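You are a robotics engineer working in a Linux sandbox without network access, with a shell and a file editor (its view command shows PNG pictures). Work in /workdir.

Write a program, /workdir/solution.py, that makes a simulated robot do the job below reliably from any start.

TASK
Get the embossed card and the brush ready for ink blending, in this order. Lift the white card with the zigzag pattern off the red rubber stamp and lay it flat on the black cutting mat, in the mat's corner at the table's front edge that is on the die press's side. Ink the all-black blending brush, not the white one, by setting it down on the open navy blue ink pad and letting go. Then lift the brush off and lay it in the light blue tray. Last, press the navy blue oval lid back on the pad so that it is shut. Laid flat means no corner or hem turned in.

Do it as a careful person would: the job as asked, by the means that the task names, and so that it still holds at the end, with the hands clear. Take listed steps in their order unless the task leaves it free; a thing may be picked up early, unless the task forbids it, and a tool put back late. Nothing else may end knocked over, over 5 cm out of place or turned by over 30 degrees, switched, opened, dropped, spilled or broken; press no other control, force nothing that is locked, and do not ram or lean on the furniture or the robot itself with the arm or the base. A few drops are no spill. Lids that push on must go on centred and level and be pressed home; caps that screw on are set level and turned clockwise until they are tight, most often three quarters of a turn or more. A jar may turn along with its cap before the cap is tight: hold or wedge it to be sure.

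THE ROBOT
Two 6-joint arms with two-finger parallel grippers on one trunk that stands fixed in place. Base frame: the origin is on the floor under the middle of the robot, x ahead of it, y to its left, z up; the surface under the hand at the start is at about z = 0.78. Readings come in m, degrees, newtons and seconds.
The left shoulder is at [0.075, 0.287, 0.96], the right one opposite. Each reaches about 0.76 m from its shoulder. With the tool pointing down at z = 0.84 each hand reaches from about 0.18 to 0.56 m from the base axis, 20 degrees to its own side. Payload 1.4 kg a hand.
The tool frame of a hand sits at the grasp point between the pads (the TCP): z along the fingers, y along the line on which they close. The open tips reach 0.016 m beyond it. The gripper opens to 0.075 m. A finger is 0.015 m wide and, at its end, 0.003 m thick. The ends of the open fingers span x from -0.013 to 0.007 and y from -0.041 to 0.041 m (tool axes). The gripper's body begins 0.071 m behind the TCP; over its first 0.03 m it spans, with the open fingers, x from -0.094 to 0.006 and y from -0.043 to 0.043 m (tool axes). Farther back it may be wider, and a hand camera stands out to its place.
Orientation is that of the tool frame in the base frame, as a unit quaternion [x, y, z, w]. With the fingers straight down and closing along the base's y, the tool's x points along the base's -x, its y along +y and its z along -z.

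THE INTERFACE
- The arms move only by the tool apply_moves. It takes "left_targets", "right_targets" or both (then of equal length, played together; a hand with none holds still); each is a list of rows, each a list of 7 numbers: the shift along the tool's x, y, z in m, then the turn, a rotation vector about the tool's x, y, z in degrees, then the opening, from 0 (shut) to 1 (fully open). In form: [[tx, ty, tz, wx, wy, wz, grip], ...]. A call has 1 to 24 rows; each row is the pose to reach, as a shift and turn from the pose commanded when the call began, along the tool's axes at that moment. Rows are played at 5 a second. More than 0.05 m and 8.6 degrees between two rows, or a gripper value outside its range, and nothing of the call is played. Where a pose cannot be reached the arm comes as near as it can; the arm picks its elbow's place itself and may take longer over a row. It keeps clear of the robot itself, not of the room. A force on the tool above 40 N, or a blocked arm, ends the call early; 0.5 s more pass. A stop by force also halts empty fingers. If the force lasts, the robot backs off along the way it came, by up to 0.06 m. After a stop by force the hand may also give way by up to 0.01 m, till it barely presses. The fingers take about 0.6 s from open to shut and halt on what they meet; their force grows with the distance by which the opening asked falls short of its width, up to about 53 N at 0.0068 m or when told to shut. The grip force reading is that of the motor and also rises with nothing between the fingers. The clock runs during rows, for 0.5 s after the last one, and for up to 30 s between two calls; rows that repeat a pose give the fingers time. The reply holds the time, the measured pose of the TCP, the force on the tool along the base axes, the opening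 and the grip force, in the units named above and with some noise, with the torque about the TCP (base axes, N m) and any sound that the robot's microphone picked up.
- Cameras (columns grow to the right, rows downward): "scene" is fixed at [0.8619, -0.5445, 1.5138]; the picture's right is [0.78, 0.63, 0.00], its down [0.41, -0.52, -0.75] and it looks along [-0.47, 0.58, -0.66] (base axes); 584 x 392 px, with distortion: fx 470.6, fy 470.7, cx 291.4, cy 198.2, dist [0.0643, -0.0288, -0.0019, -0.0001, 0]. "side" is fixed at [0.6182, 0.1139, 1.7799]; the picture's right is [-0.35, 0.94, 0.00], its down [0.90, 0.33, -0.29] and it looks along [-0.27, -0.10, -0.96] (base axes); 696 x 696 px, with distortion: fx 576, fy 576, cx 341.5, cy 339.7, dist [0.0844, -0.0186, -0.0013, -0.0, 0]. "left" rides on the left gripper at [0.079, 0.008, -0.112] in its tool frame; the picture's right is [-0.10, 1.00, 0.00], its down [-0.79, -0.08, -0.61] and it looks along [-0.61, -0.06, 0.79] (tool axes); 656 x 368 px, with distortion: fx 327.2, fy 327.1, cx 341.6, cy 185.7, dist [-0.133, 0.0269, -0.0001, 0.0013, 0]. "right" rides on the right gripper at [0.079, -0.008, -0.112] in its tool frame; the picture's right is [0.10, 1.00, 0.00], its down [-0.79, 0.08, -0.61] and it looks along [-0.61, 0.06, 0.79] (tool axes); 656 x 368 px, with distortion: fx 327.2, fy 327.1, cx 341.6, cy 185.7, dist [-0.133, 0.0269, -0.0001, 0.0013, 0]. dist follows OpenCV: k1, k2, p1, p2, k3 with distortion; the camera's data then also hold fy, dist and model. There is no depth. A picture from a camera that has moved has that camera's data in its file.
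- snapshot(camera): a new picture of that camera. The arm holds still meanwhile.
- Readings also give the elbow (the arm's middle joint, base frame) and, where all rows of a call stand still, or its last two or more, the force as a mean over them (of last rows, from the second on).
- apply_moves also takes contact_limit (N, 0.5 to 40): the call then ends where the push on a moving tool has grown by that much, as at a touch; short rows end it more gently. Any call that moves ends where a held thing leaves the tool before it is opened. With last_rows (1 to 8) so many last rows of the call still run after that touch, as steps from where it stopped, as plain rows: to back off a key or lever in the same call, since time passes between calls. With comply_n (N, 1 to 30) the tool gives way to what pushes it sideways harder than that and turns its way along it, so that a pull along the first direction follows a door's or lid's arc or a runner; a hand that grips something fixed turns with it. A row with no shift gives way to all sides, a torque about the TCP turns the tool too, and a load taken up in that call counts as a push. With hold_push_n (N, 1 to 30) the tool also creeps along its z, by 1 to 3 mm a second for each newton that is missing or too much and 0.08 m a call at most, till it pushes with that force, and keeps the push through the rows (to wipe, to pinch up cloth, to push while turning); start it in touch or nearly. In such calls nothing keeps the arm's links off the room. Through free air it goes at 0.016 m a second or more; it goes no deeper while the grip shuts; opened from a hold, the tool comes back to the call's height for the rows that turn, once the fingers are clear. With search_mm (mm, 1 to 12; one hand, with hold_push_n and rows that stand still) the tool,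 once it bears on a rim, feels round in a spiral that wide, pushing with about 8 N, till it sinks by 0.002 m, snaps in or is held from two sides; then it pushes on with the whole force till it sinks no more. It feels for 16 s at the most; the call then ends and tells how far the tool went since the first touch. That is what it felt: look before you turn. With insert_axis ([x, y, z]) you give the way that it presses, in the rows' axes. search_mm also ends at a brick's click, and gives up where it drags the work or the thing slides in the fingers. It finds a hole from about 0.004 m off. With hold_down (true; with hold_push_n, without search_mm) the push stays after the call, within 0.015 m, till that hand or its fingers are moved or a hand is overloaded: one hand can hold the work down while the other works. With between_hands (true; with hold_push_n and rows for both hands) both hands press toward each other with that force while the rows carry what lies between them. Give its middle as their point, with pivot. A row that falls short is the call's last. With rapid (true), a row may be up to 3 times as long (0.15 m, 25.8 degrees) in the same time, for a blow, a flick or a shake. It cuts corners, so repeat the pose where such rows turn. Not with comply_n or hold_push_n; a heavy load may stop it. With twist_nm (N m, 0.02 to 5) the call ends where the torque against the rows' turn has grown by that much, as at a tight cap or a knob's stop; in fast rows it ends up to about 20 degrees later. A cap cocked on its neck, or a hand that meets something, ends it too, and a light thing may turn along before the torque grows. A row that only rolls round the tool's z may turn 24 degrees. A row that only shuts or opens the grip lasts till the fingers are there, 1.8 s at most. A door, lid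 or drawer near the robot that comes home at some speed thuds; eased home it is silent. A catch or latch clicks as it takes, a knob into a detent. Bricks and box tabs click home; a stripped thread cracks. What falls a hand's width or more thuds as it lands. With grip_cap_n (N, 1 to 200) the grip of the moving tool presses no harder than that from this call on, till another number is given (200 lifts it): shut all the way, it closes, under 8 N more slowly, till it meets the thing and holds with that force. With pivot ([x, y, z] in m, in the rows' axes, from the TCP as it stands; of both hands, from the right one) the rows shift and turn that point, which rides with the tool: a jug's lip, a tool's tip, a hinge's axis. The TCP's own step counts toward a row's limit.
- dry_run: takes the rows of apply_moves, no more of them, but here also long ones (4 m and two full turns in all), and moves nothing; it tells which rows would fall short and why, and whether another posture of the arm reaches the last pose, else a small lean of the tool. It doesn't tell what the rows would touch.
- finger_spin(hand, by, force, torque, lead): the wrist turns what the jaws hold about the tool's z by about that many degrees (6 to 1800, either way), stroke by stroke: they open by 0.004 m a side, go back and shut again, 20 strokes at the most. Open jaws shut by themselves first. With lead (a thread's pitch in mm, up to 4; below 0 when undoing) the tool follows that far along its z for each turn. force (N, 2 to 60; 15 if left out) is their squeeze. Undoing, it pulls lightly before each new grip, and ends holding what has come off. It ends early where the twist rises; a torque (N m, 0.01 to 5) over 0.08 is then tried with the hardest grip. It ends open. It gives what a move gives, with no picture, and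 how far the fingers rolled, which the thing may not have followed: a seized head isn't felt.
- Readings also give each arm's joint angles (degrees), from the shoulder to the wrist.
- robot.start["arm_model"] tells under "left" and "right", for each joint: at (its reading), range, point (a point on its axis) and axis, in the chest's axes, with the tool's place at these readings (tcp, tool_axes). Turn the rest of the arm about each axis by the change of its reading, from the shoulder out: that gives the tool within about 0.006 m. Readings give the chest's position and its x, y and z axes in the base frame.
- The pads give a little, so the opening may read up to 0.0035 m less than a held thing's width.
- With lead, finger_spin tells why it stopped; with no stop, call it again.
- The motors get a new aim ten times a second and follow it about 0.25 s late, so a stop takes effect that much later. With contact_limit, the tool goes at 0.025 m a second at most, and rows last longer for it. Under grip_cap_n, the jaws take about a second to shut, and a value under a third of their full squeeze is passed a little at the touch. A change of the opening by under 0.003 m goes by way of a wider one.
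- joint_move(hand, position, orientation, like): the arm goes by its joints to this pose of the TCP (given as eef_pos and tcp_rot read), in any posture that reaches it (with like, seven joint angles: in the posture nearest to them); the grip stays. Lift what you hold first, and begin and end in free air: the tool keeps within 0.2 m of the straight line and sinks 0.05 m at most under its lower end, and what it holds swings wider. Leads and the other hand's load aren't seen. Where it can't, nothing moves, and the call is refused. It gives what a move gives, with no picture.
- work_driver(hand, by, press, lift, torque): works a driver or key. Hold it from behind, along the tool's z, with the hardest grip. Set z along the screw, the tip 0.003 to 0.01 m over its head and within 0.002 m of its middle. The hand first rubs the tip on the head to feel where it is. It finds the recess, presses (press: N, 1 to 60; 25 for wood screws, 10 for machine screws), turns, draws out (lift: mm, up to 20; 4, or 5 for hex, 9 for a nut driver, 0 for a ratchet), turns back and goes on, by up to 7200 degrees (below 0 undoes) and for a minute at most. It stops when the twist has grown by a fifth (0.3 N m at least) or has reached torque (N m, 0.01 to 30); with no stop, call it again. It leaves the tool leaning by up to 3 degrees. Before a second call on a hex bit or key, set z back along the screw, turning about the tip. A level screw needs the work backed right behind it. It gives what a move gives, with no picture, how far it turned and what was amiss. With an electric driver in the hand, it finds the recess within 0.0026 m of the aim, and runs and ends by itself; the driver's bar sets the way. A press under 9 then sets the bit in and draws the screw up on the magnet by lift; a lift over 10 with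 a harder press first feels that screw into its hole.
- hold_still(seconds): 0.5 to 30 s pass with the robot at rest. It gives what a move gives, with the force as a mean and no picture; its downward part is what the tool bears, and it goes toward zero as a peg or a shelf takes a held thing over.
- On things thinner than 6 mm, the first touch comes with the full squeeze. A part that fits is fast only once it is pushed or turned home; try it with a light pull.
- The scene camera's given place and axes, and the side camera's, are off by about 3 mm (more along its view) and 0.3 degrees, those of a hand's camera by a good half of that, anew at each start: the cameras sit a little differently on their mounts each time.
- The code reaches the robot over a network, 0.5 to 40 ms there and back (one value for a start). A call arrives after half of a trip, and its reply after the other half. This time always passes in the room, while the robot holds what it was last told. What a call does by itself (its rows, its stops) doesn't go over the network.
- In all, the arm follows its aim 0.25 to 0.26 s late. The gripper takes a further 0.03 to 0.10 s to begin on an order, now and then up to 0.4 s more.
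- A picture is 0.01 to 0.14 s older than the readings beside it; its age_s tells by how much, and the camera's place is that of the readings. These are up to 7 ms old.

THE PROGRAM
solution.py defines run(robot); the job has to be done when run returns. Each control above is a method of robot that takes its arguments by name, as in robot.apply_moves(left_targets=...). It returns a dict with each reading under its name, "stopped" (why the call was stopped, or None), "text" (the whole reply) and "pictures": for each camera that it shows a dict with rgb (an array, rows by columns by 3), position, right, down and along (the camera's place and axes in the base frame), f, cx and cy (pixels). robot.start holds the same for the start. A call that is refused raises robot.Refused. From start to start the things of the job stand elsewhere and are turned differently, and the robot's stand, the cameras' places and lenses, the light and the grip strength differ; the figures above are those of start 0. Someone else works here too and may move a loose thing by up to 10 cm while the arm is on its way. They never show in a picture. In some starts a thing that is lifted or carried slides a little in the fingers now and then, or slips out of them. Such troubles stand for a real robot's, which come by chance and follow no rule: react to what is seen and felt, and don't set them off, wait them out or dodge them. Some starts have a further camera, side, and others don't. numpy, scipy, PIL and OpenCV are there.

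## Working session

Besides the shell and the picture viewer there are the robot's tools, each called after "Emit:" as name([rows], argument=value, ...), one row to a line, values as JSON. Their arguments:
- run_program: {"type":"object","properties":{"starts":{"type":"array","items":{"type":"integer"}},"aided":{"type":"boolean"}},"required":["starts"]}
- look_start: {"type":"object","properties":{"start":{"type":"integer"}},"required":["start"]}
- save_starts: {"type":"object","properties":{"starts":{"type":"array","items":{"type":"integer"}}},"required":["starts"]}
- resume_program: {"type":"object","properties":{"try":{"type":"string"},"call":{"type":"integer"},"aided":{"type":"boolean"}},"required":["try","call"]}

Start 0 reads:
time_s: 0.0
left_eef_pos: [0.2571, 0.088, 0.9932]
left_tcp_rot: [0.002, 1.0, -0.003, -0.003]
left_contact_force: [0.4, 0.4, 0.3]
left_torque: [0.0, 0.02, -0.01]
left_width: 0.075
left_finger_force: 0.0
left_joint angles: [41.1, 10.7, 0.0, 89.9, 79.3, 89.5, 40.9]
left_elbow: [0.112, 0.255, 1.219]
right_eef_pos: [0.3031, -0.1373, 0.993]
right_tcp_rot: [-0.002, 1.0, 0.004, 0.0]
right_contact_force: [0.8, -0.1, -0.1]
right_torque: [0.02, 0.01, -0.01]
right_width: 0.075
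right_finger_force: 0.0
right_joint angles: [29.4, 12.6, 0.0, 87.6, 79.7, 89.6, 29.2]
right_elbow: [0.1281, -0.2621, 1.2178]
chest position: [0.0, 0.0, 0.9602]
chest axes: [[1.0, -0.0002, 0.0], [0.0002, 1.0, 0.0], [0.0, 0.0, 1.0]]
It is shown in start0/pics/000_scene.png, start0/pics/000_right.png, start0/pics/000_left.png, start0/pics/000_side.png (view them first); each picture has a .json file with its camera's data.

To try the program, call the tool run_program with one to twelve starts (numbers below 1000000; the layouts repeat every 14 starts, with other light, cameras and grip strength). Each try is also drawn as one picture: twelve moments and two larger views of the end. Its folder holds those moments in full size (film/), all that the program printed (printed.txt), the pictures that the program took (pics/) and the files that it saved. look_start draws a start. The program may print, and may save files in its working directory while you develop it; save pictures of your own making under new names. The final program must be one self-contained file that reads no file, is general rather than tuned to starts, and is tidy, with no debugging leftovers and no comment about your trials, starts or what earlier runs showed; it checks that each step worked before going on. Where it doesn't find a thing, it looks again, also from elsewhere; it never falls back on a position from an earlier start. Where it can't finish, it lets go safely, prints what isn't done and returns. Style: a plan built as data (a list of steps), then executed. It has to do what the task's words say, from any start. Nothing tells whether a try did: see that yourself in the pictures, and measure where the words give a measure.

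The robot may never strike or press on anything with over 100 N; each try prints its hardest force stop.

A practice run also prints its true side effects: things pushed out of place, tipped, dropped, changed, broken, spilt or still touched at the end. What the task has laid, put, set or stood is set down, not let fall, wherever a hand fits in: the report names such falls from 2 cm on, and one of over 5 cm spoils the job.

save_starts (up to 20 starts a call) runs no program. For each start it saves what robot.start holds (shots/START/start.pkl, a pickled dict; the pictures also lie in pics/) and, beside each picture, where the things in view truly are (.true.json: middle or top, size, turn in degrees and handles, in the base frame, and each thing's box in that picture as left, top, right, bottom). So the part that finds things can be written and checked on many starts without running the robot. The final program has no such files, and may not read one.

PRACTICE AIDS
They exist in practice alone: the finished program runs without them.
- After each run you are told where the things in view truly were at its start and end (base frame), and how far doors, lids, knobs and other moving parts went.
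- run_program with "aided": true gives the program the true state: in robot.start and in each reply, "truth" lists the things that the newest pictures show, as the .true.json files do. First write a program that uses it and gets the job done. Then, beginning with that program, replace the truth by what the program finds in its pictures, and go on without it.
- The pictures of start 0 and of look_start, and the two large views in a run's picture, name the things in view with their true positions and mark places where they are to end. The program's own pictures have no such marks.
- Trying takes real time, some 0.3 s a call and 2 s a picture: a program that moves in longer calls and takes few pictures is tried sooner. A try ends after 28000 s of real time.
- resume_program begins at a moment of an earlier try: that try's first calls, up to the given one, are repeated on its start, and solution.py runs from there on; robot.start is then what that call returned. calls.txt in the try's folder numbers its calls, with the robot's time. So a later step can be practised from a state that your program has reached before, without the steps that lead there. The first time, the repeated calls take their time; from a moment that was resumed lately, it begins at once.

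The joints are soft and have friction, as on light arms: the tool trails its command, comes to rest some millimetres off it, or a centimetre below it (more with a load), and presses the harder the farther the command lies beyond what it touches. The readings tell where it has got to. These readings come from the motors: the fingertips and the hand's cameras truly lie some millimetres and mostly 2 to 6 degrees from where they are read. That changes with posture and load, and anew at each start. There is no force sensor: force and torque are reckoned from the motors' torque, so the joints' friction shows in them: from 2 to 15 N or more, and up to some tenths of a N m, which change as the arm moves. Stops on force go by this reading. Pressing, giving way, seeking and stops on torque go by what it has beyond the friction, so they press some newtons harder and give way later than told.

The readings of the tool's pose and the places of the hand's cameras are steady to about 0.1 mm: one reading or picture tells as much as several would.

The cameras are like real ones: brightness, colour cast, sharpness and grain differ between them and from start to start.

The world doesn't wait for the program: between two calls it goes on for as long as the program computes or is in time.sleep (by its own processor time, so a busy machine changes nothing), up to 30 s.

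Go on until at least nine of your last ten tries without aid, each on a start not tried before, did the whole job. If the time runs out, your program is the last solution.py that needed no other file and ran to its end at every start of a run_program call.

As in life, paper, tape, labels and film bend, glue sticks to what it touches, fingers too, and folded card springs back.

```bash
cd /workdir; ls -laR . | head -50; cat start0/pics/*.json; nproc; free -g; python3 -c "import cv2, numpy, scipy; print(cv2.__version__, numpy.__version__, scipy.__version__)"
```

```text
.:
total 16
drwxr-xr-x  4 agent agent 4096 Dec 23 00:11 .
drwxr-xr-x 22 root  root  4096 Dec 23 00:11 ..
drwxr-xr-x  2 agent agent 4096 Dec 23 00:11 pics
drwxr-xr-x  3 agent agent 4096 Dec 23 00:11 start0

./pics:
total 8
drwxr-xr-x 2 agent agent 4096 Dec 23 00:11 .
drwxr-xr-x 4 agent agent 4096 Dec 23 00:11 ..

./start0:
total 12
drwxr-xr-x 3 agent agent 4096 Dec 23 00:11 .
drwxr-xr-x 4 agent agent 4096 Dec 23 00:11 ..
drwxr-xr-x 2 agent agent 4096 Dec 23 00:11 pics

./start0/pics:
total 1864
drwxr-xr-x 2 agent agent   4096 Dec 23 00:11 .
drwxr-xr-x 3 agent agent   4096 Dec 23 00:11 ..
-rw-r--r-- 1 agent agent    276 Jan  1  1970 000_left.json
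-rw-r--r-- 1 agent agent 381575 Jan  1  1970 000_left.png
-rw-r--r-- 1 agent agent    277 Jan  1  1970 000_right.json
-rw-r--r-- 1 agent agent 402268 Jan  1  1970 000_right.png
-rw-r--r-- 1 agent agent    276 Jan  1  1970 000_scene.json
-rw-r--r-- 1 agent agent 359448 Jan  1  1970 000_scene.png
-rw-r--r-- 1 agent agent    271 Jan  1  1970 000_side.json
-rw-r--r-- 1 agent agent 729554 Jan  1  1970 000_side.png
{"position": [0.1782, 0.0973, 1.1055], "right": [0.1016, 0.9948, -0.0073], "down": [0.7894, -0.0761, 0.6091], "along": [0.6054, -0.0677, -0.793], "f": 327.2, "cx": 341.6, "cy": 185.7, "fy": 327.1, "dist": [-0.133, 0.0269, -0.0001, 0.0013, 0], "model": "radial", "age_s": 0.04}{"position": [0.2244, -0.1463, 1.1056], "right": [-0.1004, 0.9949, 0.0067], "down": [0.7871, 0.0754, 0.6121], "along": [0.6085, 0.0667, -0.7907], "f": 327.2, "cx": 341.6, "cy": 185.7, "fy": 327.1, "dist": [-0.133, 0.0269, -0.0001, 0.0013, 0], "model": "radial", "age_s": 0.022}{"position": [0.8619, -0.5445, 1.5138], "right": [0.7794, 0.6265, 0.0], "down": [0.414, -0.5151, -0.7505], "along": [-0.4702, 0.585, -0.6609], "f": 470.6, "cx": 291.4, "cy": 198.2, "fy": 470.7, "dist": [0.0643, -0.0288, -0.0019, -0.0001, 0], "model": "radial", "age_s": 0.035}{"position": [0.6182, 0.1139, 1.7799], "right": [-0.3478, 0.9376, 0.0], "down": [0.898, 0.3331, -0.2875], "along": [-0.2695, -0.1, -0.9578], "f": 576.0, "cx": 341.5, "cy": 339.7, "fy": 576.0, "dist": [0.0844, -0.0186, -0.0013, -0.0, 0], "model": "radial", "age_s": 0.031}2
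               total        used        free      shared  buff/cache   available
Mem:               3           0           3           0           0           3
Swap:              0           0           0
4.12.0 2.3.5 1.16.1
```

View /workdir/start0/pics/000_scene.png

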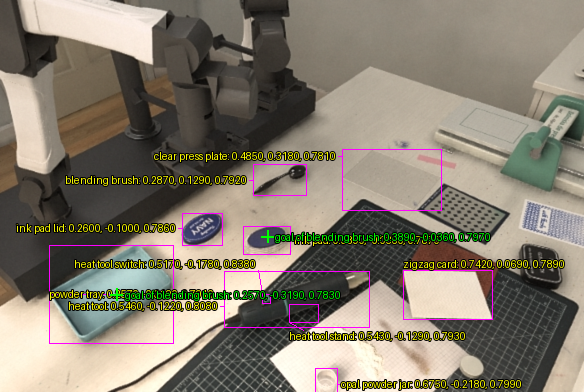

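View /workdir/start0/pics/000_side.png

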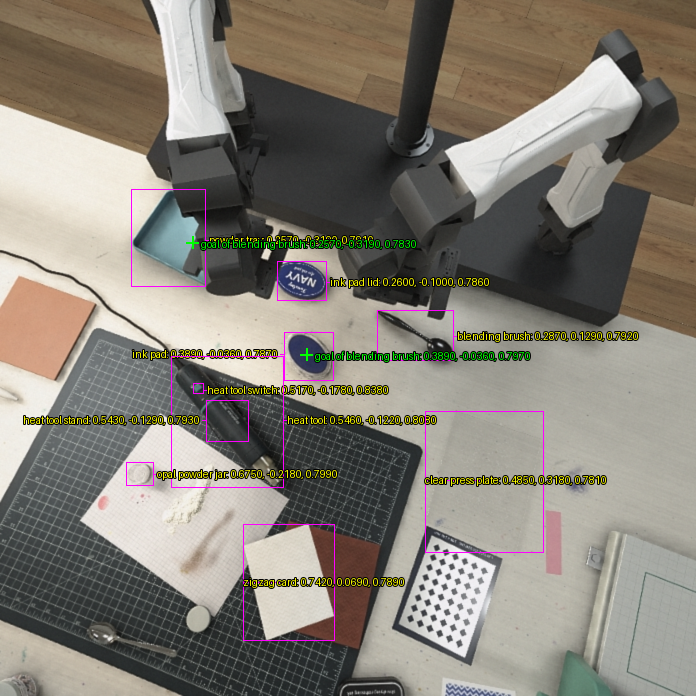

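View /workdir/start0/pics/000_left.png

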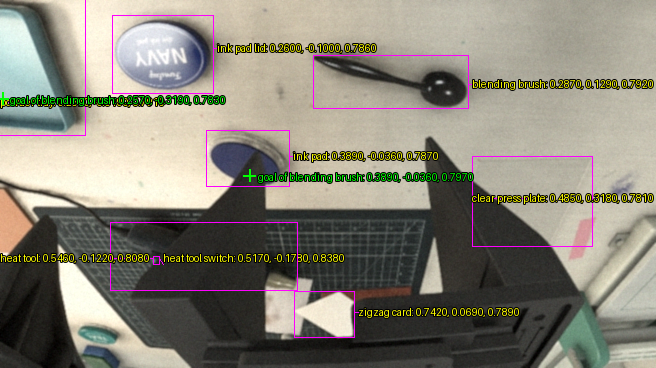

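View /workdir/start0/pics/000_right.png

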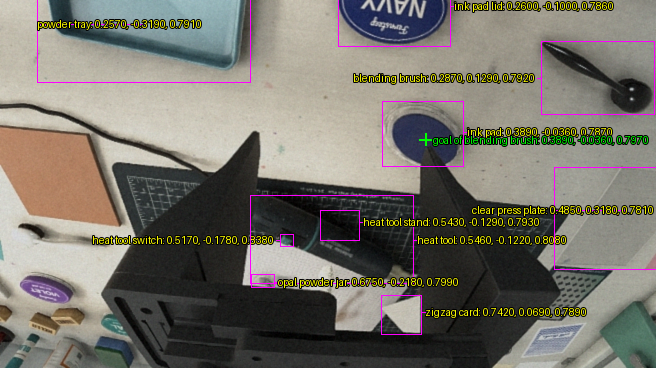

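Emit:
save_starts(starts=[0,1,2,3,4,5,6,7,8,9,10,11,12,13,14,15,16,17,18,19])

```text
shots/0: start.pkl, pics/000_scene.true.json, pics/000_right.true.json, pics/000_left.true.json, pics/000_side.true.json
shots/1: start.pkl, pics/000_scene.true.json, pics/000_right.true.json, pics/000_left.true.json, pics/000_side.true.json
shots/2: start.pkl, pics/000_scene.true.json, pics/000_right.true.json, pics/000_left.true.json, pics/000_side.true.json
shots/3: start.pkl, pics/000_scene.true.json, pics/000_right.true.json, pics/000_left.true.json, pics/000_side.true.json
shots/4: start.pkl, pics/000_scene.true.json, pics/000_right.true.json, pics/000_left.true.json, pics/000_side.true.json
shots/5: start.pkl, pics/000_scene.true.json, pics/000_right.true.json, pics/000_left.true.json, pics/000_side.true.json
shots/6: start.pkl, pics/000_scene.true.json, pics/000_right.true.json, pics/000_left.true.json, pics/000_side.true.json
shots/7: start.pkl, pics/000_scene.true.json, pics/000_right.true.json, pics/000_left.true.json, pics/000_side.true.json
shots/8: start.pkl, pics/000_scene.true.json, pics/000_right.true.json, pics/000_left.true.json, pics/000_side.true.json
shots/9: start.pkl, pics/000_scene.true.json, pics/000_right.true.json, pics/000_left.true.json, pics/000_side.true.json
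shots/10: start.pkl, pics/000_scene.true.json, pics/000_right.true.json, pics/000_left.true.json, pics/000_side.true.json
shots/11: start.pkl, pics/000_scene.true.json, pics/000_right.true.json, pics/000_left.true.json, pics/000_side.true.json
shots/12: start.pkl, pics/000_scene.true.json, pics/000_right.true.json, pics/000_left.true.json, pics/000_side.true.json
shots/13: start.pkl, pics/000_scene.true.json, pics/000_right.true.json, pics/000_left.true.json, pics/000_side.true.json
shots/14: start.pkl, pics/000_scene.true.json, pics/000_right.true.json, pics/000_left.true.json, pics/000_side.true.json
shots/15: start.pkl, pics/000_scene.true.json, pics/000_right.true.json, pics/000_left.true.json, pics/000_side.true.json
shots/16: start.pkl, pics/000_scene.true.json, pics/000_right.true.json, pics/000_left.true.json, pics/000_side.true.json
shots/17: start.pkl, pics/000_scene.true.json, pics/000_right.true.json, pics/000_left.true.json, pics/000_side.true.json
shots/18: start.pkl, pics/000_scene.true.json, pics/000_right.true.json, pics/000_left.true.json, pics/000_side.true.json
shots/19: start.pkl, pics/000_scene.true.json, pics/000_right.true.json, pics/000_left.true.json, pics/000_side.true.json
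```

```bash
cd /workdir; ls -R shots/0; cat shots/0/pics/000_side.true.json; echo; python3 -c "
import pickle,pprint
d=pickle.load(open('shots/0/start.pkl','rb'))
for k,v in d.items():
    if k=='pictures':
        for c,p in v.items():
            print(c,{a:(b if a!='rgb' else (b.shape,b.dtype)) for a,b in p.items()})
    else:
        print(k); pprint.pprint(v,width=200)
"
```

```text
shots/0:
pics
start.pkl

shots/0/pics:
000_left.json
000_left.png
000_left.true.json
000_right.json
000_right.png
000_right.true.json
000_scene.json
000_scene.png
000_scene.true.json
000_side.json
000_side.png
000_side.true.json
{"time_s": 0.0, "things": [{"name": "zigzag card", "centre": [0.742, 0.069, 0.789], "corners": [[0.831, 0.07, 0.789], [0.764, 0.155, 0.789], [0.654, 0.069, 0.789], [0.72, -0.016, 0.788]], "top_z": 0.789, "own_corners": [[0.654, 0.069, 0.789], [0.72, -0.016, 0.788], [0.831, 0.07, 0.789], [0.764, 0.155, 0.789]], "lies_open": 1.0, "box": [243, 524, 334, 640]}, {"name": "near left corner of the cutting mat", "top": [0.555, 0.105, 0.782], "size": [0.18, 0.15], "yaw": -90.0}, {"name": "blending brush", "centre": [0.287, 0.129, 0.792], "size": [0.153, 0.035, 0.026], "yaw": 76.0, "tilt": 0, "foot_top_z": [0.779, 0.805], "box": [377, 310, 453, 360]}, {"name": "ink pad", "centre": [0.389, -0.036, 0.787], "size": [0.102, 0.072, 0.014], "yaw": -116.0, "tilt": 0, "foot_top_z": [0.78, 0.794], "box": [284, 332, 333, 380]}, {"name": "powder tray", "top": [0.257, -0.319, 0.783], "size": [0.17, 0.125], "yaw": -98.0}, {"name": "ink pad lid", "centre": [0.26, -0.1, 0.786], "size": [0.098, 0.068, 0.012], "yaw": -90.0, "tilt": 0, "foot_top_z": [0.78, 0.792], "box": [277, 261, 326, 300]}, {"name": "heat tool switch", "centre": [0.517, -0.178, 0.838], "handles": [[0.517, -0.178, 0.839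]], "moves": "slides", "axis": [0.47, 0.88, -0.03], "now": 0.0, "shut_open": [0.0, 0.01], "box": [193, 383, 203, 393]}, {"name": "powder tray", "centre": [0.257, -0.319, 0.791], "size": [0.18, 0.135, 0.022], "yaw": -98.0, "tilt": 0, "foot_top_z": [0.78, 0.802], "box": [131, 189, 205, 286]}, {"name": "heat tool", "centre": [0.546, -0.122, 0.808], "size": [0.276, 0.052, 0.046], "yaw": 62.0, "tilt": 2, "foot_top_z": [0.781, 0.836], "box": [171, 356, 283, 487]}, {"name": "heat tool stand", "centre": [0.543, -0.129, 0.793], "handles": [[0.515, -0.123, 0.789]], "moves": "turns", "axis": [0.88, -0.47, 0.01], "pivot": [0.557, -0.102, 0.808], "now": -0.0, "shut_open": [0.0, 80.0], "box": [206, 400, 248, 441]}, {"name": "clear press plate", "centre": [0.485, 0.318, 0.781], "size": [0.15, 0.19, 0.003], "yaw": -88.0, "tilt": 0, "foot_top_z": [0.78, 0.783], "box": [425, 411, 543, 552]}, {"name": "opal powder jar", "centre": [0.675, -0.218, 0.799], "size": [0.034, 0.034, 0.032], "yaw": -152.0, "tilt": 0, "foot_top_z": [0.783, 0.815], "box": [126, 462, 153, 485]}]}
stopped
None
text
('time_s: 0.0\n'
 'left_eef_pos: [0.2571, 0.088, 0.9932]\n'
 'left_tcp_rot: [0.002, 1.0, -0.003, -0.003]\n'
 'left_contact_force: [0.4, 0.4, 0.3]\n'
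 'left_torque: [0.0, 0.02, -0.01]\n'
 'left_width: 0.075\n'
 'left_finger_force: 0.0\n'
 'left_joint angles: [41.1, 10.7, 0.0, 89.9, 79.3, 89.5, 40.9]\n'
 'left_elbow: [0.112, 0.255, 1.219]\n'
 'right_eef_pos: [0.3031, -0.1373, 0.993]\n'
 'right_tcp_rot: [-0.002, 1.0, 0.004, 0.0]\n'
 'right_contact_force: [0.8, -0.1, -0.1]\n'
 'right_torque: [0.02, 0.01, -0.01]\n'
 'right_width: 0.075\n'
 'right_finger_force: 0.0\n'
 'right_joint angles: [29.4, 12.6, 0.0, 87.6, 79.7, 89.6, 29.2]\n'
 'right_elbow: [0.1281, -0.2621, 1.2178]\n'
 'chest position: [0.0, 0.0, 0.9602]\n'
 'chest axes: [[1.0, -0.0002, 0.0], [0.0002, 1.0, 0.0], [0.0, 0.0, 1.0]]')
time_s
0.0
left_eef_pos
[0.2571, 0.088, 0.9932]
left_tcp_rot
[0.002, 1.0, -0.003, -0.003]
left_contact_force
[0.4, 0.4, 0.3]
left_torque
[0.0, 0.02, -0.01]
left_width
0.075
left_finger_force
0.0
left_joint angles
[41.1, 10.7, 0.0, 89.9, 79.3, 89.5, 40.9]
left_elbow
[0.112, 0.255, 1.219]
right_eef_pos
[0.3031, -0.1373, 0.993]
right_tcp_rot
[-0.002, 1.0, 0.004, 0.0]
right_contact_force
[0.8, -0.1, -0.1]
right_torque
[0.02, 0.01, -0.01]
right_width
0.075
right_finger_force
0.0
right_joint angles
[29.4, 12.6, 0.0, 87.6, 79.7, 89.6, 29.2]
right_elbow
[0.1281, -0.2621, 1.2178]
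chest position
[0.0, 0.0, 0.9602]
chest axes
[[1.0, -0.0002, 0.0], [0.0002, 1.0, 0.0], [0.0, 0.0, 1.0]]
scene {'position': array([ 0.8619, -0.5445,  1.5138]), 'right': array([0.7794, 0.6265, 0.    ]), 'down': array([ 0.414 , -0.5151, -0.7505]), 'along': array([-0.4702,  0.585 , -0.6609]), 'f': 470.6, 'cx': 291.4, 'cy': 198.2, 'fy': 470.7, 'dist': array([ 0.0643, -0.0288, -0.0019, -0.0001,  0.    ]), 'model': 'radial', 'age_s': 0.035, 'rgb': ((392, 584, 3), dtype('uint8'))}
right {'position': array([ 0.2244, -0.1463,  1.1056]), 'right': array([-0.1004,  0.9949,  0.0067]), 'down': array([0.7871, 0.0754, 0.6121]), 'along': array([ 0.6085,  0.0667, -0.7907]), 'f': 327.2, 'cx': 341.6, 'cy': 185.7, 'fy': 327.1, 'dist': array([-1.33e-01,  2.69e-02, -1.00e-04,  1.30e-03,  0.00e+00]), 'model': 'radial', 'age_s': 0.022, 'rgb': ((368, 656, 3), dtype('uint8'))}
left {'position': array([0.1782, 0.0973, 1.1055]), 'right': array([ 0.1016,  0.9948, -0.0073]), 'down': array([ 0.7894, -0.0761,  0.6091]), 'along': array([ 0.6054, -0.0677, -0.793 ]), 'f': 327.2, 'cx': 341.6, 'cy': 185.7, 'fy': 327.1, 'dist': array([-1.33e-01,  2.69e-02, -1.00e-04,  1.30e-03,  0.00e+00]), 'model': 'radial', 'age_s': 0.04, 'rgb': ((368, 656, 3), dtype('uint8'))}
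side {'position': array([0.6182, 0.1139, 1.7799]), 'right': array([-0.3478,  0.9376,  0.    ]), 'down': array([ 0.898 ,  0.3331, -0.2875]), 'along': array([-0.2695, -0.1   , -0.9578]), 'f': 576.0, 'cx': 341.5, 'cy': 339.7, 'fy': 576.0, 'dist': array([ 0.0844, -0.0186, -0.0013, -0.    ,  0.    ]), 'model': 'radial', 'age_s': 0.031, 'rgb': ((696, 696, 3), dtype('uint8'))}
arm_model
{'left': {'at': [41.12, 10.69, 0.0, 89.93, 79.33, 89.53, 40.89],
          'axis': [[0.0, 0.0, -1.0], [0.6576, 0.7534, 0.0], [0.0, 0.0, 0.0], [0.6576, 0.7534, 0.0], [0.6576, 0.7534, 0.0], [0.7534, -0.6576, 0.0009], [0.0047, 0.0068, 1.0]],
          'point': [[0.06, 0.3, -0.0409], [0.0751, 0.2868, 0.0], [0.0751, 0.2868, 0.0], [0.112, 0.2546, 0.2594], [0.3017, 0.089, 0.2732], [0.3315, 0.063, 0.1993], [0.3016, 0.0887, 0.1639]],
          'range': [[-148.0, 173.0], [-88.0, 118.0], [0.0, 0.0], [2.0, 175.0], [-88.0, 88.0], [2.0, 178.0], [-118.0, 118.0]],
          'slides': [False, False, False, False, False, False, False],
          'tcp': [0.257, 0.088, 0.0332],
          'tool_axes': [[-1.0, 0.004, 0.0047], [0.0039, 1.0, -0.0068], [-0.0047, -0.0068, -1.0]]},
 'right': {'at': [29.41, 12.63, 0.0, 87.57, 79.65, 89.64, 29.25],
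           'axis': [[0.0, 0.0, 1.0], [-0.4911, 0.8711, 0.0], [0.0, 0.0, 0.0], [-0.4911, 0.8711, 0.0], [-0.4911, 0.8711, 0.0], [-0.8711, -0.4911, -0.0026], [-0.0009, 0.0068, -1.0]],
           'point': [[0.06, -0.3, -0.0409], [0.0774, -0.2902, 0.0], [0.0774, -0.2902, 0.0], [0.1277, -0.2618, 0.2576], [0.347, -0.1382, 0.2733], [0.3816, -0.1187, 0.1994], [0.3471, -0.1379, 0.164]],
           'range': [[-148.0, 173.0], [-88.0, 118.0], [0.0, 0.0], [2.0, 175.0], [-88.0, 88.0], [2.0, 178.0], [-118.0, 118.0]],
           'slides': [False, False, False, False, False, False, False],
           'tcp': [0.303, -0.1371, 0.033],
           'tool_axes': [[-1.0, -0.0029, 0.0009], [-0.0029, 1.0, 0.0068], [-0.0009, 0.0068, -1.0]]}}
```

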